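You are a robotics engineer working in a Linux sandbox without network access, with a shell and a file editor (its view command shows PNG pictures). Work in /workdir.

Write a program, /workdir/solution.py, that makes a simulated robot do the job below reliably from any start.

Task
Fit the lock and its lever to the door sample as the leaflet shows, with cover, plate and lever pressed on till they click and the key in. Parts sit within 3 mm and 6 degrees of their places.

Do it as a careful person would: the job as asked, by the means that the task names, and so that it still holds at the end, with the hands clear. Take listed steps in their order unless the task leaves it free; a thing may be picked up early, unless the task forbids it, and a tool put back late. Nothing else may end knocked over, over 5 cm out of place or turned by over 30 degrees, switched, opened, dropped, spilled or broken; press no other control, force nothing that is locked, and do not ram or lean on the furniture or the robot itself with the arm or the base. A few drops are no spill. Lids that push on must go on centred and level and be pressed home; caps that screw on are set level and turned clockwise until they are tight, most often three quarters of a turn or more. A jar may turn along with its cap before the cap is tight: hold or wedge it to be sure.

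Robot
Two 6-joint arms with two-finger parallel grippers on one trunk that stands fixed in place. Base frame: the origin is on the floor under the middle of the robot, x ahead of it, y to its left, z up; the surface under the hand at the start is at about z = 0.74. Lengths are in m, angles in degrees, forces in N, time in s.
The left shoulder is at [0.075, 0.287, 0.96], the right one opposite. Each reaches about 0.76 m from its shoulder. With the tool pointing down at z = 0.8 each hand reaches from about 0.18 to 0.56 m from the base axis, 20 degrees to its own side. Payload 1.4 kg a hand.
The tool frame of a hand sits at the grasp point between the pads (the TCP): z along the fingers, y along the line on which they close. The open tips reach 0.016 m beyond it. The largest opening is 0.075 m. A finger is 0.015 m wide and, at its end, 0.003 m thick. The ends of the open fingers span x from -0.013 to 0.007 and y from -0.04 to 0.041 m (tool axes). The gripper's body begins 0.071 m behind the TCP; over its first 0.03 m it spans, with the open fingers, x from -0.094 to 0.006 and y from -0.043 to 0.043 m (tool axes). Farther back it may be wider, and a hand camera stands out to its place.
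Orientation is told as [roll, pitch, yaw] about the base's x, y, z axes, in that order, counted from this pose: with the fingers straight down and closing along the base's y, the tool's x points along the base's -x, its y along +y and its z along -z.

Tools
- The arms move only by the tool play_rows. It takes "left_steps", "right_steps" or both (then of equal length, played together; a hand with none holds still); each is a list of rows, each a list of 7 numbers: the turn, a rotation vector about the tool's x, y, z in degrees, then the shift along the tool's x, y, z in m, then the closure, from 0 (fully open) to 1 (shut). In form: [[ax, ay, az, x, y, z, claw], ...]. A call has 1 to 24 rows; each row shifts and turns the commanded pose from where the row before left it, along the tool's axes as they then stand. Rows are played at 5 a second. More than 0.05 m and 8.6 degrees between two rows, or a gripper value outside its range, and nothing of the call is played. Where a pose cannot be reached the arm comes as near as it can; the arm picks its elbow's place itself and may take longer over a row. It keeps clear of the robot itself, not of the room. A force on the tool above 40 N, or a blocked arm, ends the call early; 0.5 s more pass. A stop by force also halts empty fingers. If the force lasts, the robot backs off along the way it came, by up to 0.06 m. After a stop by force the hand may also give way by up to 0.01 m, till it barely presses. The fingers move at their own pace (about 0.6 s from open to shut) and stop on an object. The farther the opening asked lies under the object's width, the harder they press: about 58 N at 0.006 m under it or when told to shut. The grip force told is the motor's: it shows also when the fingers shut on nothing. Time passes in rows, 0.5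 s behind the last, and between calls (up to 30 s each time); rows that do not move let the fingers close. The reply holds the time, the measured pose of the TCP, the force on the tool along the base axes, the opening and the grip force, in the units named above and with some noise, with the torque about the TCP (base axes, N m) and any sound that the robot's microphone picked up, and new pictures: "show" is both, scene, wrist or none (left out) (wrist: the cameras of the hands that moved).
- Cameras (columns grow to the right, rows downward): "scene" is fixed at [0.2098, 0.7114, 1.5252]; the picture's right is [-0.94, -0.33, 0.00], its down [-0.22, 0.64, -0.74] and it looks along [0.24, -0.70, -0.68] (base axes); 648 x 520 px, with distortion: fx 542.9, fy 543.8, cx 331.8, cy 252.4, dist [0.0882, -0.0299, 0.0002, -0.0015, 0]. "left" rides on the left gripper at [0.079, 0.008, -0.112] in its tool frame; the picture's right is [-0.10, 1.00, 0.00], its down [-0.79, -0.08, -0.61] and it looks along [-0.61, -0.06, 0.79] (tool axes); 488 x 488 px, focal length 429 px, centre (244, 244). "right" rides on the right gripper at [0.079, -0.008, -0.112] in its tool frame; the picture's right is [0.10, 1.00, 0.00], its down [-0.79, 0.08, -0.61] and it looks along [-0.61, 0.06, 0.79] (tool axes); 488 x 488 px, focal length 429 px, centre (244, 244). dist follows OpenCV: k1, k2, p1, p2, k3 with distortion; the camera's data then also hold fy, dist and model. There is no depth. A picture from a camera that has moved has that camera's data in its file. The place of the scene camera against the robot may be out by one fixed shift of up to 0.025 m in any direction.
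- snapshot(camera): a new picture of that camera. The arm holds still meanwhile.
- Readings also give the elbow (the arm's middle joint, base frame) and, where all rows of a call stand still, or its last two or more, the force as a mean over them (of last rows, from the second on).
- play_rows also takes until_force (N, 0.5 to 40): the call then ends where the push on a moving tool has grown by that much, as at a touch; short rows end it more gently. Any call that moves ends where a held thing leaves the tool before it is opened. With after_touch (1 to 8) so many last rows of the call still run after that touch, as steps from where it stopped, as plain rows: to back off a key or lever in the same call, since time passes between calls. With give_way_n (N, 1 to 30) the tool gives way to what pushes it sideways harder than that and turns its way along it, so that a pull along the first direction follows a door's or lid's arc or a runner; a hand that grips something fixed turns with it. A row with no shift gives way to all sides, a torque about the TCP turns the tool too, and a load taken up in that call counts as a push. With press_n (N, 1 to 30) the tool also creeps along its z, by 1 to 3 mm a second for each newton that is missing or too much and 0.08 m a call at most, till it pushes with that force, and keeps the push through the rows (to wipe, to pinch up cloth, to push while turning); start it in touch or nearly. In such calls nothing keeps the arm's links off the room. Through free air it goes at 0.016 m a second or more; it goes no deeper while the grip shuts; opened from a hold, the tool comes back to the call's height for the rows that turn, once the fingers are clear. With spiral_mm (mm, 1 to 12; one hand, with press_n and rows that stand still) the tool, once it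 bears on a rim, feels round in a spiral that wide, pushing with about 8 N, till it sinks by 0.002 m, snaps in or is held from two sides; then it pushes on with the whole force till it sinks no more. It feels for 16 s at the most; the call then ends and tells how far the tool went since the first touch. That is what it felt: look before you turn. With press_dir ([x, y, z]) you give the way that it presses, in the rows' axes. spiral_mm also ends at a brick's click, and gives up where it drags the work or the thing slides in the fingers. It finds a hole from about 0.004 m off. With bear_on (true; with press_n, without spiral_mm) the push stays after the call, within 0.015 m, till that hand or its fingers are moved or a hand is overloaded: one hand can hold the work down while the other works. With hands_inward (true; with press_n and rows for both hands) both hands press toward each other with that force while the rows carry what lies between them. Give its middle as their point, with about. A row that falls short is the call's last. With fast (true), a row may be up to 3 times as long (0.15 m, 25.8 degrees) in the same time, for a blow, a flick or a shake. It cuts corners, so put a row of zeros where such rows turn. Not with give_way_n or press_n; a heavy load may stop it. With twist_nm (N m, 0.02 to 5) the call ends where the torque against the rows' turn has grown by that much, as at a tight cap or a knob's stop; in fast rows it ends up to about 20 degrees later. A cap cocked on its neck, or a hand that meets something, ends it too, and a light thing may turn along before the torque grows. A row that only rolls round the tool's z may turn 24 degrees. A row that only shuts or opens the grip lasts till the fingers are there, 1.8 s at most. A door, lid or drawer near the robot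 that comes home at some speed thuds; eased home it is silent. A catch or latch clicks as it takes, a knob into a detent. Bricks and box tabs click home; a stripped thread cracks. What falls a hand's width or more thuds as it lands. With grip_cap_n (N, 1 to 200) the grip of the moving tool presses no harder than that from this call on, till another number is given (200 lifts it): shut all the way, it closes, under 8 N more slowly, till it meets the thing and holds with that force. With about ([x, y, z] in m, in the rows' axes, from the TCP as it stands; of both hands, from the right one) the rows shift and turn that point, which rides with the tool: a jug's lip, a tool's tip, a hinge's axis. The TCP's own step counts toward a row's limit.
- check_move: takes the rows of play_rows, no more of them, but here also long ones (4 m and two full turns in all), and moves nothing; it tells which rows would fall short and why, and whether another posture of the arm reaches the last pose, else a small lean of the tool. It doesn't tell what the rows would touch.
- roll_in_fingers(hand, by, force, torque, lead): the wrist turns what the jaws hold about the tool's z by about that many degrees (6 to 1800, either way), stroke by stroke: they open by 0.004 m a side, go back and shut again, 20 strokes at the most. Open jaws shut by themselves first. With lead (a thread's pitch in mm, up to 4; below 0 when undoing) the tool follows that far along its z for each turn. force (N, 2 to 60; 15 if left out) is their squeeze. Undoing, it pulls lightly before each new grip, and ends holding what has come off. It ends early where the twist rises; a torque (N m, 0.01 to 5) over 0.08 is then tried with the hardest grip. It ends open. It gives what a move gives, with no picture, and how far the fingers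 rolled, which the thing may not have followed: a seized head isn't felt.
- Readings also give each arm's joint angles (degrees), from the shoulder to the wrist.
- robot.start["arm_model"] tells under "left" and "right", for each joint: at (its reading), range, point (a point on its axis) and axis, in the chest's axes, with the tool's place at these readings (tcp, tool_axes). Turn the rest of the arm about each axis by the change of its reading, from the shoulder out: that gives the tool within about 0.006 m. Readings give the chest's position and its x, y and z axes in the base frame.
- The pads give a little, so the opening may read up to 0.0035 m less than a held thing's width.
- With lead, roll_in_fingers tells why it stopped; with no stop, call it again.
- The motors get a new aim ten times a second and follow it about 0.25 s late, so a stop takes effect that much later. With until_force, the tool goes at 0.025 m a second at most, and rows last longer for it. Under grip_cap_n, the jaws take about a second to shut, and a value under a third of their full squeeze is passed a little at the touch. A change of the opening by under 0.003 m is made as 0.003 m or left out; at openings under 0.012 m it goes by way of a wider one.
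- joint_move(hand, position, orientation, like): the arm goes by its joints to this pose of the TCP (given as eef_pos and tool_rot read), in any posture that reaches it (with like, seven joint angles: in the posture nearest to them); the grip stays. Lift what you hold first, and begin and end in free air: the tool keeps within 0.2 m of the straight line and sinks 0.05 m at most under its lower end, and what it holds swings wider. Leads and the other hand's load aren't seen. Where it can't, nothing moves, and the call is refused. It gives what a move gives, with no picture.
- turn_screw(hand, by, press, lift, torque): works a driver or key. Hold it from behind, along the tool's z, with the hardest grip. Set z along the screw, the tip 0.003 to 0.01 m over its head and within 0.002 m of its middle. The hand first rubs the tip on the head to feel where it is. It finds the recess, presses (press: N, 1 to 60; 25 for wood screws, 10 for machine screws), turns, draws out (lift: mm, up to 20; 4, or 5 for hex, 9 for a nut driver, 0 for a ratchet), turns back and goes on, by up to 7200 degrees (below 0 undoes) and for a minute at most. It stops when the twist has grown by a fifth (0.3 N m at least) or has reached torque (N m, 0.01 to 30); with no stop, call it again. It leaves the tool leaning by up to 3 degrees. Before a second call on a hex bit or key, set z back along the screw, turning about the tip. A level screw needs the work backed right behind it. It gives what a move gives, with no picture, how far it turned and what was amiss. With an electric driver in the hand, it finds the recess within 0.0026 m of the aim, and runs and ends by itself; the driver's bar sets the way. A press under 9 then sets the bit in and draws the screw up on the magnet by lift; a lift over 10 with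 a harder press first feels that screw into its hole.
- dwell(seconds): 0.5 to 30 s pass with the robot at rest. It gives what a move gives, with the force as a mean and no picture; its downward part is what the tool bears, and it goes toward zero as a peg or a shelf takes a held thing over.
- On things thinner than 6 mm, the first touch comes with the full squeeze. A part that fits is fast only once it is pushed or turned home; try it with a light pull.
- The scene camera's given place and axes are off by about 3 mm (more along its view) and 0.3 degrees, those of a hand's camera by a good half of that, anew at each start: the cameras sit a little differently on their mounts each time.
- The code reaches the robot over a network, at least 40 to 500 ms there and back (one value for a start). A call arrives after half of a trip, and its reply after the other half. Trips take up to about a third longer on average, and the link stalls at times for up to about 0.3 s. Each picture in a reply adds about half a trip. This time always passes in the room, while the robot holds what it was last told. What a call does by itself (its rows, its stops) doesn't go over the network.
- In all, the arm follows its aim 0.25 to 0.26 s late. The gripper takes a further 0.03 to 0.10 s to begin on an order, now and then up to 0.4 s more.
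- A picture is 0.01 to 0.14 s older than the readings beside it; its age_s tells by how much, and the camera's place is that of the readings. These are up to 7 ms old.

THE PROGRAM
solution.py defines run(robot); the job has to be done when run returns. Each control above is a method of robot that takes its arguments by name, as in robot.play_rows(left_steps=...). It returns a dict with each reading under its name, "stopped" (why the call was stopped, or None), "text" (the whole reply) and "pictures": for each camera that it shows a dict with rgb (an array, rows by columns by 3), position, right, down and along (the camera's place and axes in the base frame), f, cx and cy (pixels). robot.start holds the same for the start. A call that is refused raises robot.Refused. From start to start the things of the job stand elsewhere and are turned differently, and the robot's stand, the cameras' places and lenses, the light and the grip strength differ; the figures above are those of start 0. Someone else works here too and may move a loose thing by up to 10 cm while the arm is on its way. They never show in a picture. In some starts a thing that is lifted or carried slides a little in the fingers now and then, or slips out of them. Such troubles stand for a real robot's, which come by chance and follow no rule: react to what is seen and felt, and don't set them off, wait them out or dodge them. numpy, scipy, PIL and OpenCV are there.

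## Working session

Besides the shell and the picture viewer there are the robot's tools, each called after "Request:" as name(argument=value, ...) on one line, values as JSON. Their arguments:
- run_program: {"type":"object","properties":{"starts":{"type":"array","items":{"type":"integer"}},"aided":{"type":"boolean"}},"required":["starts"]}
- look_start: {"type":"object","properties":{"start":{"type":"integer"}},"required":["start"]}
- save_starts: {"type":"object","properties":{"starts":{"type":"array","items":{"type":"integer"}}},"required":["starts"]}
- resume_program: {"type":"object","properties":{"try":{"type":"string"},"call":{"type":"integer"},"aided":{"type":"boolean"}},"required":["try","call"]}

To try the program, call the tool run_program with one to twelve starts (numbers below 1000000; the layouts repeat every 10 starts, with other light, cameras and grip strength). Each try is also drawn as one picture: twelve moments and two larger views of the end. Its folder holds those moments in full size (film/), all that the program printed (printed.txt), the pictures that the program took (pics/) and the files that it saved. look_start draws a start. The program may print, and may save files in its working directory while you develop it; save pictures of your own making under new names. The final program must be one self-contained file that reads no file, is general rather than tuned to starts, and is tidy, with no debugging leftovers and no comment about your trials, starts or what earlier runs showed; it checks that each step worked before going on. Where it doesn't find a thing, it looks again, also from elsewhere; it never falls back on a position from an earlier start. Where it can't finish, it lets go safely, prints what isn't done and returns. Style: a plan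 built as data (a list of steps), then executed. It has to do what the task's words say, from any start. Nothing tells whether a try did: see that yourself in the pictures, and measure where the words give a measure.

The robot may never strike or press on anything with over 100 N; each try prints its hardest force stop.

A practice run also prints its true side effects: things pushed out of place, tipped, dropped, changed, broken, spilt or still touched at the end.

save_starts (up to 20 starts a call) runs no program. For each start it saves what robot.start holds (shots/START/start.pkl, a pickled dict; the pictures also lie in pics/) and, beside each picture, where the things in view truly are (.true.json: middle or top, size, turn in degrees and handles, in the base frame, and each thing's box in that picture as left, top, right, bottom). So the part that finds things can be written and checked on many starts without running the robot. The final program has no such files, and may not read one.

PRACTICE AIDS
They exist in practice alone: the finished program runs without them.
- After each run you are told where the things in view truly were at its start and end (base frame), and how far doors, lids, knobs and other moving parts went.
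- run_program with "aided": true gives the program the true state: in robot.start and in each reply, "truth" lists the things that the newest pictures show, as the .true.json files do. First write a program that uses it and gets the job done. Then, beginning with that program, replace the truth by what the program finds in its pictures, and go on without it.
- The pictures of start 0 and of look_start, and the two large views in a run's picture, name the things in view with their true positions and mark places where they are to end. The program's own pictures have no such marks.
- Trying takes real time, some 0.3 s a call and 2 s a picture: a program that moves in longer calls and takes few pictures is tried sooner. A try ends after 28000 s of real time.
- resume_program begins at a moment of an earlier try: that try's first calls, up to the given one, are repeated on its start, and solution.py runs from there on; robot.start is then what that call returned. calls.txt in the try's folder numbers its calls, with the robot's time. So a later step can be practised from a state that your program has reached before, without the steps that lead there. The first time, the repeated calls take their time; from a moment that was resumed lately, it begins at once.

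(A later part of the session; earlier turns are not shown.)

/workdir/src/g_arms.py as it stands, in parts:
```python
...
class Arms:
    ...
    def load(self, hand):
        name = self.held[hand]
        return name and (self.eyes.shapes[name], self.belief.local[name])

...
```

```bash
cd /workdir && sed -n 260,500p src/k_job.py
```

```text
                              for height, lean in zip(heights, rocking)])
            excess = arms.weigh(hand, weight[1]) - part.weight
            note("excess", excess)
            if excess < 1 or excess < 2.2 and self.eyes.see(arms.picture(hand), "holder"):
                return
            arms.glide(hand, upright @ inv(held), 0.004, free=False)
            arms.weight[hand] = weight
            arms.glide(hand, upright @ inv(held), rows=4, free=False)
        raise Setback("the %s sticks in the holder" % part.name)

    def let_go(self, hand, parent, wider=0.0):
        """Leaves what a hand holds to a parent: eases the arm, opens the fingers and draws them back."""
        arms, belief, grip = self.arms, self.belief, self.grips[hand]
        way = belief.place(arms.held[hand])[:3, :3] @ grip.way
        arms.release(hand, parent)
        arms.glide(hand, belief.place(hand), rows=4, free=False)
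        arms.fingers(hand, grip.opening + wider)
        arms.reach(hand, arms.within_reach(hand, shifted(belief.place(hand), -0.032 * way)), 0.006)

    def set_down(self, part, choice):
        arms, belief, hand, name = self.arms, self.belief, choice.hand, part.name

        def aim(height):
            return belief.place("table") @ shifted(choice.goal, height * Z) @ inv(belief.local[name])
        arms.travel(hand, aim(0.02))
        self.look_at_load(hand)
        self.settle(hand, aim(0.008), 0.002)
        arms.glide(hand, aim(-0.002), 0.002, force=-(2 + part.weight) * Z, point=carry(belief.local[name], part.middle))
        self.let_go(hand, "table", 0.03 if name == "lock" and self.grips[hand] in part.grips else 0.0)

    def drag(self, part):
        """Sets the shut fingers on a part and draws it to where there is more room."""
        arms, belief, choice = self.arms, self.belief, self.planner.drag(part)
        if not choice:
            raise Hopeless("no hand can bring the %s to its place" % part.name)
        hand, name, grip = choice.hand, part.name, choice.grip
        note("DRAG", name, hand, choice.cost, choice.goal / MM, (belief.place(name) @ grip.tool)[:3, 2] * 10)
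        arms.park(partner(hand))
        arms.claw[hand] = 1.0
        for height in (0.03, 0.01):
            arms.travel(hand, shifted(belief.place(name) @ grip.tool, height * Z))
            self.lookout.confirm(hand, name)
        tool, shift = belief.place(name) @ grip.tool, belief.place("table")[:3, :3] @ choice.goal
        self.settle(hand, shifted(tool, 0.004 * Z), 0.0015)
        bearing = dict(force=-(4 + part.weight) * Z, point=carry(inv(grip.tool), grip.spot))
        arms.glide(hand, shifted(tool, -0.002 * Z), rows=5, **bearing)
        arms.glide(hand, shifted(tool, shift - 0.002 * Z), 0.005, **bearing)
        belief.local[name] = shifted(belief.local[name], choice.goal)
        arms.glide(hand, belief.place(hand), rows=4, free=False)
        arms.rise(hand, 0.03)

    def stand_elsewhere(self, part, choice):
        self.take(part, choice)
        self.set_down(part, choice)
        place = self.belief.local[part.name]
        resting = flat(*place[:2, 3], 0, yaw_of(place)) @ self.eyes.kinds[part.name].resting
        self.belief.put(part.name, "table", resting, spread((3, 3, 0.4), (0.1, 0.1, 3)))
        self.lookout.confirm(choice.hand, part.name)

    # -- the lock

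    def lock_tool(self, hand, depth, inset=0.0, rise=0.0, yaw=0.0, pitch=0.0):
        """The tool's pose that puts the lock's leading corner so many millimetres into the mortise."""
        place = shifted(self.parts["lock"].seat, np.array([depth - LOCK_DEPTH, inset, rise]) * MM)
        askew = about(LEADING_CORNER, turn(Z, yaw) @ turn(Y, pitch))
        return self.belief.place("door") @ place @ askew @ inv(self.belief.local["lock"])

    def lock_corner(self):
        """Depth, inset and rise of the lock's leading corner in millimetres."""
        off = inv(self.parts["lock"].seat) @ self.belief.between("door", "lock")[0]
        corner = carry(off, LEADING_CORNER * MM) / MM - LEADING_CORNER + LOCK_DEPTH * X
        note("  corner", corner, np.degrees(rotvec(off)))
        return corner

    def catch_mortise(self, hand, offset):
        """Sets the lock's leading corner on the door's edge and slides it up or down till it drops in."""
        arms = self.arms
        corner = carry(self.belief.local["lock"], LEADING_CORNER * MM)
        arms.glide(hand, self.lock_tool(hand, 1.5, 5, offset, 3, 3), 0.003, free=False)
        depth, _, rise = self.lock_corner()
        way, strength = -np.sign(rise - offset), 0.0
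        for _ in range(12):
            force = np.array([2, 0, way * strength])
            arms.glide(hand, self.lock_tool(hand, depth + 1, 5, offset, 3, 3), force=force, point=corner)
            depth, _, rise = self.lock_corner()
            if depth > 3.5:
                return True
            way, strength = (-way, 0.3) if way * (rise - offset) > 1.5 else (way, strength + 0.4)
        return False

    def slide_lock_in(self, hand):
        """Leads the lock into the mortise, corner first, as far as the fingers can follow."""
        arms = self.arms
        corner, rear = carry(self.belief.local["lock"], np.array([LEADING_CORNER, (24.7, -30, 0)]) * MM)
        arms.travel(hand, self.lock_tool(hand, -12, 5, 25, 3, 3))
        for offset in (0, 0, -1.5, 1.5, 0, -3, 3):
            for back in (-12, -8):
                self.belief.loosen("lock", spread(0.3, 0.5))
                self.look_at_load(hand)
                arms.glide(hand, self.lock_tool(hand, back, 5, offset, 3, 3), 0.006)
            if not self.catch_mortise(hand, offset):
                continue
            depth = min(self.lock_corner()[0], 6)
            arms.glide(hand, self.lock_tool(hand, depth, -1, 0, 3, 1), rows=4, force=np.array([1.5, -1.5, 0]), point=corner)
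            arms.glide(hand, self.lock_tool(hand, 14, -1, 0, 1.5), 0.002, force=np.array([2, -1, 0]), point=corner)
            for push in np.arange(2, 7, 0.5):
                depth = self.lock_corner()[0]
                if depth > 48:
                    return
                arms.glide(hand, self.lock_tool(hand, min(depth + 15, 50)), 0.003, force=push * X, point=rear)
            arms.glide(hand, self.lock_tool(hand, -8), 0.004, force=-X, point=rear)
        raise Setback("the lock does not go into the mortise")

    def push_lock_home(self, hand, grip):
        """Pushes the forend into its recess with the shut fingers."""
        arms, belief, seat = self.arms, self.belief, self.parts["lock"].seat
        tip = max(hand_shape(0.002).cloud, key=lambda corner: grip.tool[0, :3] @ corner)

        def aim(out, y):
            place = carry(seat, np.array([-55 - out, y, 0]) * MM) - grip.tool[:3, :3] @ tip
            return belief.place("door") @ pose(place, grip.tool[:3, :3])
        arms.fingers(hand, 0.002)
        for y, allowed in ((-30, 1.2), (-45, 1.8), (-12, 2.4), (-30, 3)):
            belief.loosen("lock", spread((2, 0.5, 0.5), 0.3))
            self.lookout.look(hand, "lock")
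            out = LOCK_DEPTH - self.lock_corner()[0]
            self.settle(hand, aim(out + 6, y), 0.002)
            arms.glide(hand, aim(out - 2, y), 0.004, free=False)
            arms.glide(hand, aim(0, y), 0.003, force=2.5 * X, point=tip)
            note("  tip", (inv(aim(0, y)) @ belief.place(hand))[:3, 3] / MM)
            arms.glide(hand, aim(0, y), rows=5, force=9 * X, point=tip)
            arms.glide(hand, belief.place(hand), rows=4, force=X, point=tip)
            short = (aim(0, y) - belief.place(hand))[0, 3] / MM
            note("  short", short)
            arms.glide(hand, aim(30, y), 0.006)
            belief.put("lock", "door", shifted(seat, -max(short, 0) * MM * X), spread((2, 0.5, 0.4), 0.2))
            self.lookout.look(hand, "lock")
            if short < allowed and self.lock_corner()[0] > LOCK_DEPTH - 3 - allowed:
                belief.put("lock", "door", seat, spread(0.3, 0.1))
                return
        raise Hopeless("the lock does not go home")

    # -- the parts that go in from above

    def over_seat(self, part, seat, height, twist=0.0):
        """The tool's pose that holds a part at a height over its seat."""
        place = shifted(seat, height * Z) @ about(part.tip / MM, turn(Z, twist))
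        return self.belief.place("door") @ place @ inv(self.belief.local[part.name])

    def off_seat(self, part, seat):
        """How far the part's tip is from its place, along the door's axes."""
        place = self.belief.between("door", part.name)[0]
        off = carry(place, part.tip) - carry(seat, part.tip)
        note("  off", off / MM, np.degrees(rotvec(place @ inv(seat))))
        return off

    def hover(self, part, hand, seat):
        """Brings a part just over where it goes in, by sight."""
        for height in (part.standoff + 0.004, part.standoff, part.catches[0] + 0.004):
            self.look_at_load(hand)
            aim = self.over_seat(part, seat @ part.entry, height)
            self.settle(hand, aim, 0.0015, carry(self.belief.local[part.name], part.tip), 3)

    def hook_on(self, part, hand, seat):
        """Sets a tilted part on, draws its low end against what it goes over, and levels it."""
        tip, height = carry(self.belief.local[part.name], part.tip), part.catches[0] - 0.0015
        for entry, force in ((part.entry, (0, 0, -1.2)), (part.entry, (0, -2.9, -1.5)), (np.eye(4), (0, -2, -2))):
            self.arms.glide(hand, self.over_seat(part, seat @ entry, height - 0.001), 0.003, 4, force=np.array(force), point=tip)
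            height = self.off_seat(part, seat)[2]
        return height < part.catches[0] - 0.0025

    def feel_in(self, part, hand, seat, play):
        """Lowers a part with a light push. Where it catches, it is nudged and twisted about till it sinks."""
        arms = self.arms
        tip = carry(self.belief.local[part.name], part.tip)
        if not part.askew:
            arms.glide(hand, self.over_seat(part, seat, part.catches[0] - 0.0025), 0.002, free=False)
        elif not self.hook_on(part, hand, seat):
            return False
        lowest, stalls, strength = part.catches[0], 0, 0.0
        while stalls < 14:
            *aside, height = self.off_seat(part, seat)
            if np.hypot(*aside) > 0.007 or height < -0.006:
                return False
            if height < part.snap + 0.0015:
                return True
            if height < lowest - 0.002:
                lowest, stalls, strength = height, 0, 0.0
                goal = max([height - 0.015, -0.002] + [catch - 0.002 for catch in part.catches if catch < height - 0.001])
                arms.glide(hand, self.over_seat(part, seat, goal), 0.003, 3, force=-0.6 * Z, point=tip)
                continue
            stalls += 1
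            if stalls == 4:
                self.look_at_load(hand)
            strength = np.clip(strength + (0.35 if np.hypot(*aside) < 0.002 else -0.2), 0, 2.5)
            nudge_way = unit(np.array([np.cos(2.4 * stalls), np.sin(2.4 * stalls)]) - np.divide(aside, 0.0012))
            twist = part.twists * play * min((stalls - 1) / 9, 1) * np.sin(1.9 * stalls)
            force = np.r_[strength * nudge_way, -1.3 - 0.1 * stalls]
            arms.glide(hand, self.over_seat(part, seat, height - 0.001, twist), 0.003, 4, force=force, point=tip)
        return False

    def press(self, part, hand, seat):
        """Bears on a held part. One that has to click gets ever harder shoves till it does."""
        arms, point, clicks = self.arms, self.belief.local[part.name][:3, 3], self.arms.clicks
        for force in (12, 16, 20, 24, 28, 32, 35) if part.snap else (0,):
            aim = self.over_seat(part, seat, self.off_seat(part, seat)[2] - 0.001)
            arms.glide(hand, aim, rows=4, force=-(8 if part.snap else 3) * arms.up(), point=point)
            if force:
                arms.shove(hand, (8 - force) * arms.up())
                note("  shove", force)
            if arms.clicks > clicks:
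                return True
        return not part.snap

    def fit_from_above(self, part, hand, seat):
        arms = self.arms
        arms.travel(hand, self.over_seat(part, seat @ part.entry, part.standoff + 0.012))
        for *aside, play in ((0, 0, 3.5), (0, 0, 6), (-1.2, 0, 9), (1.2, 0, 9), (0, 1.2, 12), (0, -1.2, 12)):
            clicks, aim = arms.clicks, shifted(seat, np.r_[aside, 0] * MM)
            self.hover(part, hand, aim)
            if self.feel_in(part, hand, aim, play) and (part.snap and arms.clicks > clicks or self.press(part, hand, seat)):
                return
            note("AGAIN")
            self.draw_out(part, hand)
            arms.glide(hand, self.over_seat(part, seat @ part.entry, part.standoff + 0.008), 0.004)
            self.belief.loosen(part.name, self.in_fingers(hand, 1.5, 2))
        raise Setback("the %s does not go in" % part.name)

    def check_seat(self, part, choice):
        """Looks whether a part that was let go sits in its place."""
        self.belief.put(part.name, "door", choice.goal, spread((0.4, 0.4, 1.5), (0.5, 0.5, 2)))
        seen = self.lookout.look(choice.hand, part.name, doubts=(spread(0.5, 0.3), spread((0.5, 0.5, 5), 1)))
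        if not seen or self.off_seat(part, choice.goal)[2] > 0.003:
            raise Setback("the %s does not sit in its place" % part.name)


def mark(*what):
    pass
```

```bash
cd /workdir && cat src/g_arms.py
```

```text
# ---------------------------------------------------------------- moving

class Setback(Exception):
    """A step did not go as it should."""


class Missing(Setback):
    """A thing is not where it was believed to be."""


class Moved(Setback):
    """A thing was found away from where it was believed to be."""


class Hopeless(Setback):
    """Beginning the step again would not help."""


def downward(azimuth, lean):
    """Tool axes with level closing: straight down, leaned forward by some degrees, turned to an azimuth."""
    return turn(Z, azimuth) @ turn(Y, -lean) @ np.diag([-1.0, 1, -1])


def eased(count):
    """Shares of a way for rows that start and stop gently."""
    t = np.arange(1, count + 1) / count
    return t - 0.6 * np.sin(2 * np.pi * t) / (2 * np.pi)


class Arms:
    """Moves the hands to true poses along ways that are clear of all that is known.

    The joints are springs with friction. So an arm's aim leads its joints by what its load and
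    the wanted push bend them, by a learnt bias and by the play that friction leaves.
    """

    OPEN = 0.075
    HOME = (0.19, 20, 0.28, 3)
    PLAY = np.array([0.35, 0.65, 0.55, 0.6, 0.6, 0.45])
    TRAIL = np.array([0.2, 0.3, 0.12, 0.2, 0.28, 0.2])
    MOST_BIAS = 3.0

    def __init__(self, robot, eyes):
        self.robot, self.eyes, self.belief = robot, eyes, eyes.belief
        self.chains = self.belief.chains
        self.claw = {hand: 0.0 for hand in HANDS}
        self.held = {hand: None for hand in HANDS}
        self.width = {hand: 0.0 for hand in HANDS}
        self.clicks, self.hindrances = 0, 0
        self.weight = {hand: (0.0, 0 * Z) for hand in HANDS}
        self.bias = {hand: np.zeros(6) for hand in HANDS}
        self.idle_bias, self.trail = dict(self.bias), dict(self.bias)
        self.push = {hand: 0 * Z for hand in HANDS}
        self.point = dict(self.push)
        self.aim = {hand: self.belief.q[hand].copy() for hand in HANDS}
        self.absorb(robot.start)

    def absorb(self, reply):
        for hand in HANDS:
            self.belief.moved(hand, read_pose(reply, hand), self.trail[hand])
            self.belief.give[hand] = self.aim[hand] - self.belief.q[hand] - self.bias[hand]
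            self.eyes.opening[hand] = reply[hand + "_gripper_width"]
        return reply

    def listen(self, reply):
        heard = " ".join(line for line in reply["text"].splitlines() if line.startswith("heard"))
        self.clicks += "snap" in heard or "click" in heard

    def send(self, hand, rows):
        """Plays rows and makes sure that what was held is still there. Tells whether the arm went unhindered."""
        reply = self.absorb(self.robot.play_rows(**{hand + "_steps": rows}))
        self.listen(reply)
        q, cut_short = self.belief.q[hand], reply["stopped"] or "out of reach" in reply["text"]
        if cut_short:
            self.aim[hand] = q if reply["stopped"] else self.steady(hand, q)
            self.push[hand], self.idle_bias[hand] = 0 * Z, None
            self.absorb(reply)
        for holder, name in self.held.items():
            if name and ("left the tool" in (reply["stopped"] or "") or self.eyes.opening[holder] < 0.4 * self.width[holder]):
                self.release(holder, "table")
                raise Setback("the %s slipped out of the fingers" % name)
        self.hindrances = self.hindrances + 1 if cut_short or "leant on" in reply["text"] else 0
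        if self.hindrances > 3:
            self.hindrances = 0
            raise Setback("the %s arm is hindered again and again" % hand)
        return not self.hindrances

    def release(self, hand, parent):
        """Takes note that the hand no longer bears what it held."""
        self.belief.hang(self.held[hand], parent)
        self.held[hand], self.width[hand] = None, 0.0
        self.weight[hand] = 0.0, 0 * Z
        if self.idle_bias[hand] is not None:
            self.bias[hand] = self.idle_bias[hand]

    def picture(self, hand):
        reply = self.robot.snapshot(camera=hand)
        self.listen(reply)
        return self.eyes.open_picture(hand, reply["pictures"][hand])

    def as_read(self, hand, q):
        """What the joints will read in free air when they truly stand so."""
        weight, middle = self.weight[hand]
        q = q - self.belief.offsets(hand, q)
        return q + FLEX * self.bending(hand, q, weight * Z, middle) if weight else q

    def margin(self, hand, tool):
        chain = self.chains[hand]
        return chain.margin(chain.joints(tool) - np.degrees(self.belief.errors[hand][:6]))

    def within_reach(self, hand, tool, most=10):
        """The pose leaned about its TCP as little as it takes to keep off the joints' limits."""
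        across = np.cross(Z, unit((tool[:3, 3] - self.chains[hand].base) * (1, 1, 0)))
        leaned = [pose(tool[:3, 3], turn(across, lean) @ tool[:3, :3]) for lean in sorted(range(-most, most + 1), key=abs)]
        return next((option for option in leaned if self.margin(hand, option) > 4), tool)

    def bending(self, hand, q, force, point, torque=0 * Z):
        """The degrees by which the joints give when the tool bears with a force at one of its points."""
        tool, points, lines = self.chains[hand].links(q + np.degrees(self.belief.errors[hand][:6]))
        return np.degrees((np.cross(lines, carry(tool, point) - points) @ force + lines @ torque) / STIFFNESS)

    def steady(self, hand, q):
        """The aim that holds the arm at these joints in free air."""
        weight, middle = self.weight[hand]
        return q + self.bias[hand] + self.bending(hand, q, weight * Z, middle)

    def weigh(self, hand, middle):
        """Learns the weight of what the hand carries from how far the arm sags."""
        q = self.belief.q[hand]
        per_newton = self.bending(hand, q, Z, middle) / self.PLAY
        if self.idle_bias[hand] is not None:
            sag = (self.aim[hand] - q - self.idle_bias[hand]) / self.PLAY
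            self.weight[hand] = per_newton @ sag / (per_newton @ per_newton), middle
            self.bias[hand] = self.idle_bias[hand]
        return self.weight[hand][0]

    def lag(self, hand):
        return self.aim[hand] - self.steady(hand, self.belief.q[hand])

    def rows(self, hand, before, aim):
        """The rows that lead from one aim to another, each with the aim that it ends at."""
        step = six_of(inv(self.chains[hand].tool(before)) @ self.chains[hand].tool(aim))
        if np.linalg.norm(step[:3]) < 0.04 and np.linalg.norm(step[3:]) < np.radians(7):
            return [([*np.degrees(step[3:]).tolist(), *step[:3].tolist(), self.claw[hand]], aim)]
        return self.rows(hand, before, (before + aim) / 2) + self.rows(hand, (before + aim) / 2, aim)

    def play(self, hand, aims, free=True):
        """Plays rows through these aims. In free air, what friction can't explain goes into the bias."""
        limits = self.chains[hand].limits
        aims = [self.aim[hand], *np.clip(aims, limits[:, 0] + 1, limits[:, 1] - 1)]
        rows, reached = zip(*[row for before, aim in zip(aims, aims[1:]) for row in self.rows(hand, before, aim)])
        for first in range(0, len(rows), 24):
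            self.aim[hand] = reached[first:first + 24][-1]
            if not self.send(hand, list(rows[first:first + 24])):
                return False
        if free:
            lag = self.lag(hand) - self.trail[hand]
            bias = self.bias[hand] + lag - 0.45 * np.clip(lag, -self.PLAY, self.PLAY)
            self.bias[hand] = np.clip(bias, -self.MOST_BIAS, self.MOST_BIAS)
            self.aim[hand] = self.aim[hand] + self.bias[hand] - bias
        return True

    def follow(self, hand, path, force=0 * Z, point=0 * Z, free=True):
        """Leads the joints along a path of readings, while a point of the tool comes to bear with a force."""
        aims, before = [], self.belief.q[hand]
        lag = self.trail[hand]
        for q, push in zip(path, np.linspace(self.push[hand], force, len(path) + 1)[1:]):
            lag = np.clip(lag + 1.5 * (q - before), -self.TRAIL, self.TRAIL)
            aims.append(self.steady(hand, q) + lag + (1 + FLEX) * self.bending(hand, q, push, point if force.any() else self.point[hand]))
            before = q
        self.trail[hand], self.push[hand], self.point[hand] = lag, force, point
        return self.play(hand, aims, free and not force.any())

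    def shove(self, hand, force):
        """Adds a force to the push for a moment."""
        harder = self.aim[hand] + (1 + FLEX) * self.bending(hand, self.belief.q[hand], force, self.point[hand])
        return self.play(hand, [harder, harder, self.aim[hand]], free=False)

    def fingers(self, hand, opening):
        self.claw[hand] = float(np.clip(1 - opening / self.OPEN, 0, 1))
        self.play(hand, [self.aim[hand]] * 3, free=False)
        return self.eyes.opening[hand]

    def insist(self, hand, poses):
        """Makes sure that these poses are within reach and that the last one keeps the arm off platform and table."""
        chain, now = self.chains[hand], self.belief.joints(hand)
        path = chain.joints(np.array(poses))
        margins = [chain.margin(self.as_read(hand, q)) for q in (now, *path)]
        rooms = [self.room(self.bodies(hand, q, self.eyes.opening[hand], None, False), [(platform_shape(), np.eye(4))], limit=0)
                 for q in (now, path[-1])]
        if min(margins) < min(margins[0], 0) - 1.5 or rooms[1] < min(rooms[0] - 0.0003, -0.006):
            note("INSIST", min(margins), rooms)
            raise Setback("the %s hand cannot reach where it is needed" % hand)

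    def trace(self, hand, poses, **options):
        """Goes through these poses, a row for each."""
        self.insist(hand, poses)
        return self.follow(hand, [self.as_read(hand, self.chains[hand].joints(tool)) for tool in poses], **options)

    def glide(self, hand, tool, pace=0.012, rows=2, **options):
        """Goes in a straight line, by about `pace` a row."""
        start = self.belief.place(hand)
        distance, angle = apart(start, tool)
        spin = rotvec(inv(start) @ tool)
        shares = eased(rows + int(max(distance / pace, angle / 3.5)))
        poses = [shifted(start @ pose(axes=rot(t * spin)), t * (tool - start)[:3, 3]) for t in shares]
        return self.trace(hand, poses, **options)

    def reach(self, hand, tool, pace=0.012):
        """Glides through free air till the tool is about there."""
        for _ in range(4):
            distance, angle = apart(self.belief.place(hand), tool)
            if distance < 0.006 and angle < 2:
                return
            self.glide(hand, tool, pace)

    # -- room

    def bodies(self, hand, q, opening, load, tips=True):
        """The shapes of hand, forearm, wrist and a load given as (shape, pose in the tool), where these joints put them."""
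        tool, points, lines = self.chains[hand].links(q)
        links = (forearm_shape(), points[3], unit(points[2] - points[3])), (wrist_shape(), points[4], lines[4])
        arm = [(shape, pose(point, np.c_[np.cross(lines[3], axis), lines[3], axis])) for shape, point, axis in links]
        return [(hand_shape(opening, tips), tool), *arm] + ([(load[0], tool @ load[1])] if load else [])

    def load(self, hand):
        name = self.held[hand]
        return name and (self.eyes.shapes[name], self.belief.local[name])

    def obstacles(self, hand, without=()):
        names = [name for name in self.eyes.shapes if name not in (*without, *self.held.values())]
        return [(self.eyes.shapes[name], self.belief.place(name)) for name in names]

    def other_arm(self, hand):
        other = partner(hand)
        return self.bodies(other, self.belief.joints(other), self.eyes.opening[other], self.load(other))

    def room(self, bodies, obstacles, table=True, limit=0.03):
        """The least room between these bodies and the obstacles, up to a limit."""
        least = limit
        for shape, place in bodies:
            if table:
                least = min(least, carry(inv(self.belief.place("table")) @ place, shape.cloud)[:, 2].min())
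            least = min([least] + [gap(shape, place, *obstacle, limit) for obstacle in obstacles])
        return least

    def admits(self, hand, tool, room=0.01, also=()):
        """Whether the open hand reaches a pose and has this much room there."""
        bodies = self.bodies(hand, self.chains[hand].joints(tool), self.OPEN, self.load(hand))
        return self.margin(hand, tool) > 3 and self.room(bodies, [*self.obstacles(hand), *also], limit=room) >= room

    def up(self):
        return self.belief.place("table")[:3, 2]

    def raised(self, hand, q, degrees):
        """Joints that swing the arm up from the shoulder and keep the tool's pitch as far as they can."""
        return q + (0, -degrees, 0, min(degrees, max(self.chains[hand].limits[3, 1] - 6 - q[3], 0)), 0, 0)

    def route(self, hand, goal):
        """Joint waypoints to a goal; the way is lifted as much as it takes to be clear."""
        start = self.belief.joints(hand)
        obstacles = self.obstacles(hand) + self.other_arm(hand)
        opening = max(self.eyes.opening[hand], self.OPEN * (1 - self.claw[hand]))

        def room(q):
            return self.room(self.bodies(hand, q, opening, self.load(hand)), obstacles)
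        ends = [(q, min(room(q), 0.025) - 0.003) for q in (start, goal)]
        best = (-np.inf, None)
        for first, last in ((0, 0), (3, 3), (6, 6), (9, 9), (12, 12), (18, 6), (6, 18), (20, 20), (30, 30), (42, 42)):
            way = [start, self.raised(hand, start, first), self.raised(hand, goal, last), goal]
            worst = np.inf
            for a, b in zip(way, way[1:]):
                for q in np.linspace(a, b, 2 + int(np.abs((b - a) * (1, 1, 0.7, 0.5, 0.4, 0.4)).max() / 3))[1:]:
                    needed = min([0.022] + [near + 0.0015 * np.abs(q - end).max() for end, near in ends])
                    worst = min(worst, room(q) - needed) if worst > best[0] else worst
            if worst > best[0]:
                best = worst, way
            if worst >= 0:
                break
        if best[0] < -0.014:
            raise Setback("no clear way for the %s hand" % hand)
        return best[1]

    def travel(self, hand, tool):
        """Goes through free air by the joints. If it is hindered, it backs off upward and sets out once more."""
        chain = self.chains[hand]
        self.insist(hand, [tool])
        for _ in range(2):
            way = [self.as_read(hand, q) for q in self.route(hand, chain.joints(tool))]
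            fine = np.vstack([np.linspace(a, b, 40) for a, b in zip(way, way[1:])])
            poses = [chain.tool(q) for q in fine]
            costs = np.cumsum([0] + [max(np.divide(apart(a, b), (0.028, 4.8))) + 1e-9 for a, b in zip(poses, poses[1:])])
            marks = eased(2 + int(costs[-1])) * costs[-1]
            path = list(np.array([np.interp(marks, costs, column) for column in fine.T]).T)
            if self.follow(hand, path + path[-1:]) or apart(self.belief.place(hand), tool)[0] < 0.015:
                return self.reach(hand, tool)
            self.rise(hand, 0.04)
        raise Setback("the %s arm was hindered on its way" % hand)

    def rise(self, hand, height):
        self.reach(hand, self.within_reach(hand, shifted(self.belief.place(hand), height * Z), 20), 0.006)

    def draw_back(self, hand, length):
        self.reach(hand, self.within_reach(hand, self.belief.place(hand) @ pose(-length * Z)), 0.008)

    def polar(self, hand, radius, azimuth, height, lean):
        """A tool pose by its distance from the arm's base and its azimuth, counted outward."""
        azimuth *= 1 if hand == "left" else -1
        place = self.chains[hand].base * (1, 1, 0) + turn(Z, azimuth) @ (radius, 0, TABLE + height)
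        return pose(place, downward(azimuth, lean))

    def parked(self, hand):
        return apart(self.belief.place(hand), self.polar(hand, *self.HOME))[0] < 0.03

    def park(self, hand):
        if not self.parked(hand):
            self.travel(hand, self.polar(hand, *self.HOME))
```

```bash
cd /workdir && cat src/j_plan.py; cat harness.py; cat tmp/drop.py
```

```text
# ---------------------------------------------------------------- choosing hands and grips

class Choice:
    """A hand, a grip and the pose that the part is to be brought to."""

    def __init__(self, cost, hand, grip, goal=None):
        self.cost, self.hand, self.grip, self.goal = cost, hand, grip, goal


def cheapest_first(choices):
    return sorted((choice for choice in choices if choice.cost < np.inf), key=lambda choice: choice.cost)


class Planner:
    SPOTS = list(product(np.arange(0.28, 0.47, 0.045), np.arange(-0.3, 0.31, 0.06)))
    MEETINGS = np.array(list(product((0.35, 0.42), (-0.07, 0, 0.07), (TABLE + 0.13, TABLE + 0.2))))

    def __init__(self, arms):
        self.arms, self.eyes, self.belief = arms, arms.eyes, arms.belief
        self.strays, self.random = strays(), np.random.default_rng(0)

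    def placed(self, names):
        return [(self.eyes.shapes[name], self.belief.place(name)) for name in names]

    def loose(self):
        """The small parts that stand on the table."""
        return [name for name in ("cylinder", "plate", "cover") if name in self.eyes.shapes and self.belief.parent[name] == "table"]

    def fitted(self):
        return [name for name in ("door", "cylinder", "rose", "cover", "plate") if name == "door" or self.belief.parent[name] == "door"]

    def beneath(self, part, place):
        """The stands, and the things that a part at this place rests on or against."""
        shape = self.eyes.shapes[part.name]
        return [name for name, other in self.eyes.shapes.items() if name != part.name
                and (name in ("holder", "rest") or gap(shape, place, other, self.belief.place(name), 0.003) < 0.003)]

    def pick_poses(self, hand, part, grip, place):
        """The tool's poses for taking a part that stands at a place: coming near, holding, lifted."""
        tool = place @ grip.tool
        near = self.arms.within_reach(hand, shifted(tool, -0.032 * place[:3, :3] @ grip.way))
        return [near, tool, shifted(tool, (part.lift + 0.008) * Z)]

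    def seat_poses(self, part, grip, seat):
        """The tool's poses for fitting a part: before its seat and in it."""
        door = self.belief.place("door")
        return [door @ shifted(seat, -part.standoff * part.way) @ part.entry @ grip.shut,
                door @ shifted(seat, -0.03 * part.way[0] * part.way) @ grip.shut]

    def strain(self, hand, poses):
        """A cost for nearing the joints' limits, without bound beyond them."""
        margin = self.arms.margin(hand, np.array(poses)).min(0)
        return np.where(margin < 3, np.inf, 30 / np.maximum(margin, 3))

    def bodies(self, hand, part, grip, tool):
        """The hand, the forearm, the wrist and the part at a pose of the tool."""
        load = self.eyes.shapes[part.name], inv(grip.tool)
        return self.arms.bodies(hand, self.arms.chains[hand].joints(tool), grip.opening, load)

    def crowding(self, hand, part, grip, poses, support, without=()):
        """A cost for coming near other things, without bound at a touch. The fingertips may near the support."""
        arms, others = self.arms, (part.name, *support, *without)
        obstacles, supports = arms.obstacles(hand, others), self.placed(support)
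        loose = self.placed(name for name in self.loose() if name not in others)
        least, tips = 0.015, 0.0005
        for tool in poses:
            gripper, *arm, load = self.bodies(hand, part, grip, tool)
            least = arms.room([(hand_shape(grip.opening, False), tool), *arm], supports, limit=least - 0.002) + 0.002
            least = arms.room([gripper, *arm], obstacles, False, least)
            least = arms.room([load], loose, False, least)
            tips = arms.room([gripper], supports, limit=0.0005) if tips > 0 else tips
            if least < 0.004 or tips < -0.0025:
                return np.inf
        return 0.05 / least + 2000 * (0.0005 - tips)

    def seatings(self, hand, part, grips):
        """For each of these grips, the choices of a seat that the hand reaches."""
        seats = [part.seat @ flat(0, 0, 0, spin) for spin in part.turns]
        for grip in grips:
            poses = np.array([self.seat_poses(part, grip, seat) for seat in seats]).transpose(1, 0, 2, 3)
            yield from cheapest_first(Choice(grip.cost + cost, hand, grip, seat)
                                      for cost, seat in zip(self.strain(hand, poses), seats))[:3]

    def clear_at_seat(self, part, choice, without=()):
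        poses = self.seat_poses(part, choice.grip, choice.goal)
        return self.crowding(choice.hand, part, choice.grip, poses, self.fitted(), without)

    def choose(self, part, place, without=()):
        """The best way to bring a part from a place straight to its seat, or None."""
        options, support = [], self.beneath(part, place)
        for hand, grip in product(HANDS, part.grips if tilt_of(place) < 30 else ()):
            if self.strain(hand, [place @ grip.tool]) < np.inf:
                cost = self.strain(hand, self.pick_poses(hand, part, grip, place))
                options += [Choice(option.cost + cost, hand, grip, option.goal) for option in self.seatings(hand, part, [grip])]
        best = Choice(np.inf, None, None)
        for option in cheapest_first(options):
            if option.cost + 6.5 >= best.cost:
                break
            hand, grip = option.hand, option.grip
            option.cost += self.crowding(hand, part, grip, self.pick_poses(hand, part, grip, place), support, without)
            if option.cost < best.cost:
                option.cost += self.clear_at_seat(part, option, without)
            best = min(best, option, key=lambda choice: choice.cost)
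        return best if best.hand else None

    def swept(self, part, choice):
        """The shapes of arm and part at the poses that a choice leads through."""
        hand, grip = choice.hand, choice.grip
        poses = self.pick_poses(hand, part, grip, self.belief.place(part.name)) + self.seat_poses(part, grip, choice.goal)
        return [body for tool in poses for body in self.bodies(hand, part, grip, tool)]

    def pickings(self, hand, part, grips, most):
        """The cheapest of these grips with which a hand can take the part where it is."""
        place, found = self.belief.place(part.name), []
        support = self.beneath(part, place)
        for choice in cheapest_first(Choice(grip.cost + self.strain(hand, self.pick_poses(hand, part, grip, place)), hand, grip)
                                     for grip in grips if self.strain(hand, [place @ grip.tool]) < np.inf):
            choice.cost += self.crowding(hand, part, choice.grip, self.pick_poses(hand, part, choice.grip, place), support)
            found = cheapest_first(found + [choice])
            if len(found) == most:
                break
        return found

    def fittings(self, hand, part, most):
        """The cheapest grips with which a hand can fit the part, each with its seat."""
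        found = []
        for choice in cheapest_first(self.seatings(hand, part, part.grips)):
            if len(found) < most and all(choice.grip is not other.grip for other in found):
                choice.cost += self.clear_at_seat(part, choice)
                found = cheapest_first(found + [choice])
        return found

    def detour(self, part, avoid=()):
        """The best way to stand a part on a free spot of the table from which it can be fitted, or None."""
        place, table = self.belief.place(part.name), self.belief.place("table")
        firsts = [choice for hand in HANDS if tilt_of(place) < 30 for choice in self.pickings(hand, part, part.grips, 16)]
        seconds = [choice for hand in HANDS for choice in self.fittings(hand, part, 4)]
        shape, resting = self.eyes.shapes[part.name], self.eyes.kinds[part.name].resting
        obstacles = self.arms.obstacles(None, [part.name]) + list(avoid)
        options = []
        for x, y in self.SPOTS if firsts and seconds else ():
            room = self.arms.room([(shape, table @ flat(x, y, 0, 0) @ resting)], obstacles, False, 0.07)
            goals = np.array([flat(x, y, 0, yaw) @ resting for yaw in range(0, 360, 20)])
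            there, onward = (np.array([choice.cost + self.strain(choice.hand, [table @ goals @ choice.grip.tool])
                                       for choice in group]) for group in (firsts, seconds))
            for goal, first, cost in zip(goals, there.argmin(0), there.min(0) + onward.min(0)) if room > 0.035 else ():
                cost += 0.2 / room + 5 * apart(table @ goal, place)[0]
                options.append(Choice(cost, firsts[first].hand, firsts[first].grip, goal))
        found = []
        for option in cheapest_first(options)[:60]:
            if len(found) < 5 and all(apart(option.goal, other.goal)[0] > 0.01 for other in found):
                poses = self.pick_poses(option.hand, part, option.grip, table @ option.goal)
                option.cost += self.strain(option.hand, poses) + self.crowding(option.hand, part, option.grip, poses, ())
                onward = option.cost < np.inf and self.choose(part, table @ option.goal)
                if onward:
                    option.cost += onward.cost
                    found.append(option)
        return min(found, key=lambda option: option.cost, default=None)

    # -- passing a part from hand to hand

    def hindrance(self, part, first, second, taker):
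        """A cost for how a hand with the first grip is in the way of one that takes the second, and in its sight."""
        least = 0.015
        for back, other_back, opening in ((0, 0, first.opening), (0, 0.015, first.width), (0, 0.03, first.width),
                                          (0.015, 0, first.opening), (0.03, 0, first.opening)):
            least = gap(hand_shape(opening), shifted(first.tool, -back * first.way),
                        hand_shape(second.opening), shifted(second.tool, -other_back * second.way), least)
            if least < 0.005:
                return np.inf
        giver, eye = inv(first.tool), (second.tool @ self.belief.local[taker + " camera"])[:3, 3]
        points = self.eyes.shapes[part.name].seen_from(eye)[:, :3]
        return 0.06 / least + 20 * hand_shape(first.width).hides(carry(giver, points), carry(giver, eye)).mean()

    def meeting(self, part, first, second):
        """The cost and the pose of the part at which the hands of two choices best meet."""
        arms, shape = self.arms, self.eyes.shapes[part.name]
        places = np.tile(np.eye(4), (15000, 1, 1))
        places[:, :3, :3] = Rotation.from_quat(self.random.normal(size=(len(places), 4))).as_matrix()
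        places[:, :3, 3] = self.random.choice(self.MEETINGS, len(places)) - places[:, :3, :3] @ shape.middle
        tools = {choice: [choice.grip.tool, shifted(choice.grip.tool, -0.035 * choice.grip.way) @ pose(-0.06 * Z)]
                 for choice in (first, second)}
        costs = sum(2 * self.strain(choice.hand, [places @ tool for tool in tools[choice]]) for choice in tools)
        costs += 20 * ((places @ np.r_[shape.middle, 1])[:, 2] - TABLE) + 0.7 * part.weight * (1 - places[:, 2, 2] ** 2)
        obstacles = arms.obstacles(None, [part.name])
        for k in [k for k in np.argsort(costs)[:40] if costs[k] < np.inf]:
            giver, leaving, taker, coming = [self.bodies(choice.hand, part, choice.grip, places[k] @ tool)
                                             for choice in tools for tool in tools[choice]]
            room = min(arms.room(giver + leaving[:-1] + taker[:-1] + coming[:-1], obstacles),
                       arms.room(giver[1:-1], taker, False), arms.room(taker[1:-1], giver, False))
            if room > 0.025:
                return costs[k], places[k]
        return np.inf, None

    def go_betweens(self, hand, part):
        """The cheapest grips with which a hand can hold a part so that the other one can take it and fit it."""
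        stray, lasts = self.strays[part.name], self.fittings(partner(hand), part, 6)
        grips = [grip for pinch in stray.pinches for grip in pinch.free_grips()
                 if lasts and gap(hand_shape(grip.opening), grip.tool, stray.shape, np.eye(4)) > 0.001]
        costs = [min(last.cost + self.hindrance(part, grip, last.grip, last.hand) for last in lasts) for grip in grips]
        return cheapest_first(Choice(grip.cost + cost + 10, hand, grip) for grip, cost in zip(grips, costs))[:40]

    def relay(self, part, firsts, may_return=True):
        """The best of some ways to hold a part for the other hand, with that hand's way to take it; or None.

        That hand takes the part so as to fit it, or else, with no goal, so as to pass it back.
        """
        seconds = {hand: self.fittings(hand, part, 45) + (self.go_betweens(hand, part) if may_return else [])
                   for hand in {partner(first.hand) for first in firsts}}
        pairs = sorted(((first.cost + second.cost, first, second) for first in firsts for second in seconds[partner(first.hand)]),
                       key=lambda pair: pair[0])
        best, tries = (np.inf, None), 0
        for cost, first, second in pairs:
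            if cost + 10 > best[0] or tries > 60:
                break
            cost += self.hindrance(part, first.grip, second.grip, second.hand)
            if cost + 6 < best[0]:
                tries += 1
                more, place = self.meeting(part, first, second)
                if cost + more < best[0] and (second.goal is not None or self.relay(part, [second], False)):
                    best = cost + more, (Choice(cost + more, first.hand, first.grip, place), second)
        return best[1]

    def spare_pickings(self, part):
        """The ways to pick up a part that lies anyhow."""
        stray = self.strays[part.name]
        place, relief = self.belief.between("table", part.name)[0], Relief(self.eyes, [part.name])
        grips = [grip for pinch in stray.pinches for grip in pinch.grips(place, relief)
                 if gap(hand_shape(grip.opening, False), grip.tool, stray.shape, np.eye(4)) > 0.001]
        return [choice for hand in HANDS for choice in self.pickings(hand, part, grips, 40)]

    def drag(self, part):
        """The best way to draw a part into free room under the shut fingers, or None. Its goal is the shift."""
        stray, table = self.strays[part.name], self.belief.place("table")
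        place, below, tops = self.belief.between("table", part.name)[0], Relief(self.eyes, [part.name]), Relief(self.eyes)
        middle, obstacles, shifts = carry(place, part.middle), self.arms.obstacles(None, [part.name]), []
        for angle, length in product(range(0, 360, 20), (0.04, 0.07, 0.1, 0.14)):
            shift = turn(Z, angle) @ X * length
            drops = below.drop(carry(place, stray.shape.cloud) + np.linspace(0, 1, 10)[:, None, None] * shift)
            if drops.min() > min(drops[0], 0) - 0.002:
                room = self.arms.room([(stray.shape, table @ shifted(place, shift))], obstacles, False, 0.06)
                far = np.linalg.norm((middle + shift)[:2] - (0.35, 0)) - np.linalg.norm(middle[:2] - (0.35, 0))
                shifts.append((100 * far + 40 * length - 300 * room + 300 * abs(drops[-1]), shift))
        spots = [tops.points[tops.cells(point)] for point in (middle, *carry(place, spaced(stray.probes, 6)))]
        options = []
        for spot, hand in product(spots, HANDS):
            for grip in grips_from_above(spot / MM + (0, 0, 1), 0, range(0, 360, 30), 150 * np.linalg.norm((spot - middle)[:2]), 0):
                cost = grip.cost + self.strain(hand, [table @ grip.tool, table @ shifted(grip.tool, 0.03 * Z)])
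                grip.tool, grip.way, grip.spot = inv(place) @ grip.tool, -place[2, :3], carry(inv(place), spot)
                options += [Choice(cost + more, hand, grip, shift) for more, shift in shifts if cost < np.inf]
        for option in cheapest_first(options)[:2000]:
            tool = table @ place @ option.grip.tool
            poses = [shifted(tool, share * option.goal) for share in (0, 0.5, 1)] + [shifted(tool, 0.03 * Z)]
            if self.strain(option.hand, poses) + self.crowding(option.hand, part, option.grip, poses, self.beneath(part, table @ place)) < np.inf:
                return option
        return None

    def resting_place(self, part, hand, grip):
        """Where a hand can best lay down what it holds, or None. The lock goes on the door, its front over the edge."""
        stray, table, options, found = self.strays[part.name], self.belief.place("table"), [], []
        for y, pitch in product((0, -40, 40), range(0, 17, 4)) if part.name == "lock" else ():
            place = pose(np.array([-22, y, 7]) * MM) @ about(LEADING_CORNER - 7 * Z, turn(Y, pitch))
            options.append(Choice(pitch - 40, hand, grip, self.belief.local["door"] @ place))
        for down in [-Z, *stray.downs]:
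            lying = pose(axes=lying_on(down).as_matrix()) @ pose(-stray.shape.middle)
            low = carry(lying, stray.shape.cloud)[:, 2].min()
            fall = max(low + 0.003 - carry(lying @ grip.tool, hand_shape(grip.opening).cloud)[:, 2].min(), 0)
            options += [Choice(400 * fall + 10 * abs(y), hand, grip, flat(x, y, fall - low, yaw) @ lying)
                        for (x, y), yaw in product(self.SPOTS, range(0, 360, 30))]
        for option in options:
            option.cost += self.strain(hand, [table @ shifted(option.goal, height * Z) @ grip.tool for height in (0, 0.04)])
        for option in cheapest_first(options):
            hovering = stray.shape, table @ shifted(option.goal, 0.015 * Z)
            if len(found) < 12 and self.arms.room([hovering], self.arms.obstacles(hand), False) > 0.012:
                option.cost += self.crowding(hand, part, grip, [table @ option.goal @ grip.tool], ["door"])
                found = cheapest_first(found + [option])
        return found[0] if found else None
# development harness: logging, annotated pictures, checkpoints
import os
np.set_printoptions(precision=2,suppress=True,linewidth=250)
class Dev: job=None;calls=0;last=None;n=0;items=[];t=0
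def flush_pic():
    if Dev.last is not None:
        os.makedirs('dbg',exist_ok=True);cv2.imwrite('dbg/%03d.jpg'%Dev.last.n,draw(Dev.last,Dev.items,2,None,0.75),[1,88]);Dev.last=None
def log(*a):
    with open('log.txt','a') as f: print('%5.1f'%Dev.t,*a,file=f)
def note(*w):
    if isinstance(w[0],Picture):
        p,name,fit,s=w;E=Dev.job.eyes
        if Dev.last is not p: flush_pic();Dev.last=p;Dev.items=[]
        if fit.count:
            Dev.items.append((E.shapes.get(name) or E.kinds[name].shape,fit.place,E.blockers(p,name)))
            d=six_of(inv(E.belief.between(p.camera,name)[0])@fit.place)*np.r_[[1e3]*3,[57.3]*3] if s>=0 else ''
            log('  pic',p.n,p.hand[0],name,fit,'s%.0f'%s,np.round(d,1) if s>=0 else 'NEW')
    else: log(*[np.round(x*np.r_[[1e3]*3,[57.3]*3],1) if isinstance(x,np.ndarray) and x.shape==(6,) else np.round(x,1) if isinstance(x,np.ndarray) else x for x in w])
class Spy:
    def __init__(s,robot): s.r=robot;s.start=robot.start;s.Refused=robot.Refused
    def __getattr__(s,k):
        def call(**kw):
            r=getattr(s.r,k)(**kw);Dev.calls+=1;Dev.t=r.get('time_s',Dev.t)
            extra=[l for l in r['text'].split('\n') if not l.startswith(('stops so far','time_s','left_','right_','chest','left joints','right joints'))]
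            opts={a:b for a,b in kw.items() if not a.endswith('_steps') and a not in('camera','press_dir')}
            if k!='snapshot' and (extra or opts or r['stopped']):
                h='left' if 'left_steps' in kw or kw.get('hand')=='left' else 'right'
                log('CALL',Dev.calls,k,opts,'F',r.get(h+'_force'),' | '.join(extra)[:400])
            if k=='snapshot':
                Dev.n+=1;os.makedirs('raw',exist_ok=True)
            return r
        return call
_open=Eyes.open_picture
def _op(self,hand,data):
    p=_open(self,hand,data);p.n=Dev.n
    if Dev.last is not None: flush_pic()
    Dev.last=p;Dev.items=[]
    pickle.dump((hand,data,state(Dev.job)),open('raw/%03d.pkl'%p.n,'wb'))
    return p
Eyes.open_picture=_op
def state(job):
    b=dict(job.belief.__dict__);b.pop('chains')
    plain=lambda o:{k:v for k,v in o.__dict__.items() if k not in('eyes','arms','lookout','belief','parts','robot','chains','kinds','shapes','reply','planner','strays')}
    return dict(b=b,shapes={k:(v.__dict__) for k,v in job.eyes.shapes.items()} if False else list(job.eyes.shapes),e=plain(job.eyes),a=plain(job.arms),l=plain(job.lookout),j=dict(plain(job),grips={h:g.__dict__ for h,g in job.grips.items()}),start=Dev.start,calls=Dev.calls,n=Dev.n)
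def restore(S,robot=None):
    class R: start=S['start']
    job=Fitter(R);job.belief.__dict__.update(S['b']);job.eyes.__dict__.update(S['e']);job.arms.__dict__.update(S['a']);job.lookout.__dict__.update(S['l']);job.__dict__.update(S['j'])
    if isinstance(job.busy,tuple): job.busy=job.busy[1]
    job.grips={h:(lambda g:(g.__dict__.update(d),g)[1])(Grip.__new__(Grip)) for h,d in job.grips.items()}
    if 'platform' not in S['shapes']: job.belief.put('platform','room',np.eye(4),spread(0,0));job.arms.aim={h:job.belief.q[h].copy() for h in HANDS}
    for k in [k for k in S['shapes'] if k!='platform2']: job.eyes.shapes[k]=job.eyes.kinds[k].shape if k in job.eyes.kinds else globals()[k+'_shape']()
    for k in job.eyes.shapes:
        if k in job.parts and (job.belief.parent[k] not in('table','holder') or k in job.lookout.strayed): job.eyes.shapes[k]=job.eyes.shapes[k].unshaded()
    Dev.start=S['start'];Dev.job=job
    if robot: job.arms.robot=robot;job.arms.absorb(robot.start);Dev.calls=S['calls'];Dev.n=S['n']
    return job
def mark(tag,choice=None): checkpoint(Dev.job,tag,choice)
def checkpoint(job,tag,choice=None):
    job.arms.absorb(job.arms.robot.dwell(seconds=0.5));S=state(job);S['tag']=tag;S['choice']=choice and (choice.hand,[i for i,g in enumerate(job.parts[tag[5:]].grips) if g is choice.grip][0],choice.goal)
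    pickle.dump(S,open('ck_%d.pkl'%Dev.calls,'wb'));log('CHECKPOINT',Dev.calls,tag)
def begin(robot):
    spy=Spy(robot)
    if robot.start['time_s']>0:
        me=os.getcwd().split('_start')[-1];f=[l for l in open('/workdir/resume.txt').read().split() if '_start'+me+'/' in l][-1];S=pickle.load(open('/workdir/runs/'+f,'rb'));job=restore(S,spy);c=S.get('choice');Dev.choice=c and Choice(0,c[0],job.parts[S['tag'][5:]].grips[c[1]],c[2]);return job,S['tag']
    Dev.start={k:v for k,v in robot.start.items() if k!='pictures'};Dev.start['pictures']={h:{k:v for k,v in robot.start['pictures'][h].items() if k!='rgb'} for h in HANDS}
    Dev.job=Fitter(spy);return Dev.job,None
# dev hook: lets go of a held part at a given row of its next travel
Dev.drop={}
_follow=Arms.follow
def follow(A,hand,path,*a,**k):
    name=A.held[hand]
    if name in Dev.drop and len(path)>8 and sys._getframe(1).f_code.co_name=='travel':
        row=min(Dev.drop.pop(name),len(path)-3);send=A.robot.play_rows;aims=[]
        class R:
            def __getattr__(s,k): return getattr(robot,k)
            def play_rows(s,**kw):
                rows=[list(r) for r in kw[hand+'_steps']]
                for r in rows[row-1:]: r[6]=max(0,1-(A.width[hand]+.03)/.075)
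                r=send(**{hand+'_steps':rows});r['stopped']='the thing left the tool';log('DROP',name,row);return r
        robot=A.robot;A.robot=R()
        try: return _follow(A,hand,path[:row+1],*a,**k)
        finally: A.robot=robot
    return _follow(A,hand,path,*a,**k)
Arms.follow=follow
Dev.force=set()
_put=Fitter.put_in
def put_in(job,part,choice):
    if part.name in Dev.force: Dev.force.discard(part.name);raise Setback('forced lay-down')
    return _put(job,part,choice)
Fitter.put_in=put_in
```

```bash
cd /workdir && cat > tmp/t7.py <<'E'
import pickle,numpy as np
D=pickle.load(open('tmp/cands0.pkl','rb'))+pickle.load(open('tmp/cands1.pkl','rb'))
print(len(D),len({d['run'] for d in D}))
for name in ('cover','plate','cylinder','lock','holder'):
    T=[d for d in D if d['name']==name and d['err']<0.04];F=[d for d in D if d['name']==name and d['err']>=0.04]
    print(name,len(T),len(F))
    runs=sorted({d['run'] for d in D})
    print(' best true per run',[ '%.2f'%max([d['q'] for d in T if d['run']==r and d['c']>=90]+[0]) for r in runs])
    for d in sorted(F,key=lambda d:-d['q'])[:10]: print('  F',d['run'],d['n'],'q%.2f c%d h%s'%(d['q'],d['c'],d['h'] and round(d['h'],2)),np.round(d['xy']*1e3),'z%.0f'%(d['z']*1e3),d['free'],d['holder'],'err%.0f'%(d['err']*1e3))
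E
python tmp/t7.py; cat resume.txt | tail -5
```

```text
148 2
cover 11 16
 best true per run ['0.83', '0.85']
  F 040_start61 4 q0.76 c138 h0.59 [ 532. -359.] z743 True False err402
  F 040_start61 1 q0.75 c137 h0.49 [386. 240.] z748 True False err251
  F 040_start61 3 q0.73 c136 h0.58 [ 522. -357.] z743 True False err396
  F 040_start60 5 q0.66 c138 h0.43 [377.  17.] z745 True True err166
  F 040_start61 1 q0.64 c75 h0.28 [569. 535.] z750 True False err588
  F 040_start61 7 q0.63 c130 h0.18 [378. 242.] z742 False True err251
  F 040_start60 3 q0.63 c138 h0.49 [ 655. -270.] z737 True False err501
  F 040_start60 10 q0.62 c137 h0.33 [378.  17.] z745 False True err166
  F 040_start60 5 q0.62 c138 h0.38 [375.  15.] z748 True True err169
  F 040_start61 8 q0.61 c136 h0.3 [393. 148.] z744 True True err164
plate 13 36
 best true per run ['0.77', '0.86']
  F 040_start61 8 q0.75 c167 h0.85 [393. 148.] z744 True True err97
  F 040_start61 8 q0.74 c167 h0.86 [393. 148.] z744 True True err97
  F 040_start61 4 q0.61 c169 h0.26 [ 531. -358.] z744 True False err621
  F 040_start61 4 q0.60 c168 h0.24 [ 531. -358.] z744 True False err621
  F 040_start61 4 q0.59 c169 h0.21 [ 531. -358.] z744 True False err621
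  F 040_start61 4 q0.58 c168 h0.22 [ 531. -358.] z744 True False err621
  F 040_start61 7 q0.58 c154 h0.2 [341.  -5.] z746 False True err251
  F 040_start61 5 q0.58 c168 h0.21 [342.  -9.] z745 True True err255
  F 040_start61 5 q0.57 c168 h0.19 [342.  -9.] z745 True True err255
  F 040_start61 5 q0.57 c168 h0.18 [342.  -9.] z744 True True err255
cylinder 19 9
 best true per run ['0.63', '0.77']
  F 040_start60 13 q0.60 c77 hNone [ 528. -105.] z802 False True err325
  F 040_start61 24 q0.54 c86 hNone [ 259. -228.] z806 True True err74
  F 040_start61 24 q0.54 c82 hNone [ 259. -227.] z805 True True err75
  F 040_start61 5 q0.48 c152 h0.36 [474. -69.] z802 False True err322
  F 040_start61 5 q0.48 c150 h0.39 [475. -69.] z801 False True err323
  F 040_start61 5 q0.48 c134 hNone [485.  75.] z800 False True err443
  F 040_start61 1 q0.47 c176 h0.44 [514. 546.] z801 True False err887
  F 040_start61 5 q0.46 c231 h0.63 [477.  60.] z801 False True err425
  F 040_start60 5 q0.46 c152 h0.39 [467. -70.] z804 False True err304
lock 13 5
 best true per run ['0.67', '0.79']
  F 040_start61 22 q0.51 c297 h0.4 [ 295. -597.] z771 True True err938
  F 040_start61 18 q0.49 c294 h0.53 [806. 317.] z759 True True err187
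  F 040_start60 22 q0.46 c293 h0.34 [557. 215.] z762 False True err86
  F 040_start60 21 q0.45 c278 h0.6 [554. 226.] z762 True True err75
  F 040_start61 6 q0.45 c170 hNone [ 568. -615.] z762 False True err897
holder 14 12
 best true per run ['0.77', '0.84']
  F 040_start61 5 q0.67 c81 hNone [539. -13.] z763 False True err408
  F 040_start60 5 q0.64 c62 hNone [538.  -9.] z766 False True err333
  F 040_start60 6 q0.60 c126 hNone [538. -13.] z768 False True err329
  F 040_start60 5 q0.53 c89 hNone [531.   2.] z765 False True err345
  F 040_start60 23 q0.53 c53 hNone [650. 239.] z760 False True err577
  F 040_start61 5 q0.50 c65 hNone [546.  -2.] z762 False True err420
  F 040_start60 10 q0.49 c79 hNone [537. -22.] z766 False True err320
  F 040_start60 22 q0.48 c116 h0.64 [593. 155.] z762 True True err491
  F 040_start60 21 q0.48 c74 hNone [660. 248.] z763 False True err587
  F 040_start61 6 q0.47 c63 hNone [ 604. -140.] z759 False True err299
044_start43/ck_107.pkl
044_start46/ck_30.pkl
044_start62/ck_110.pkl
```

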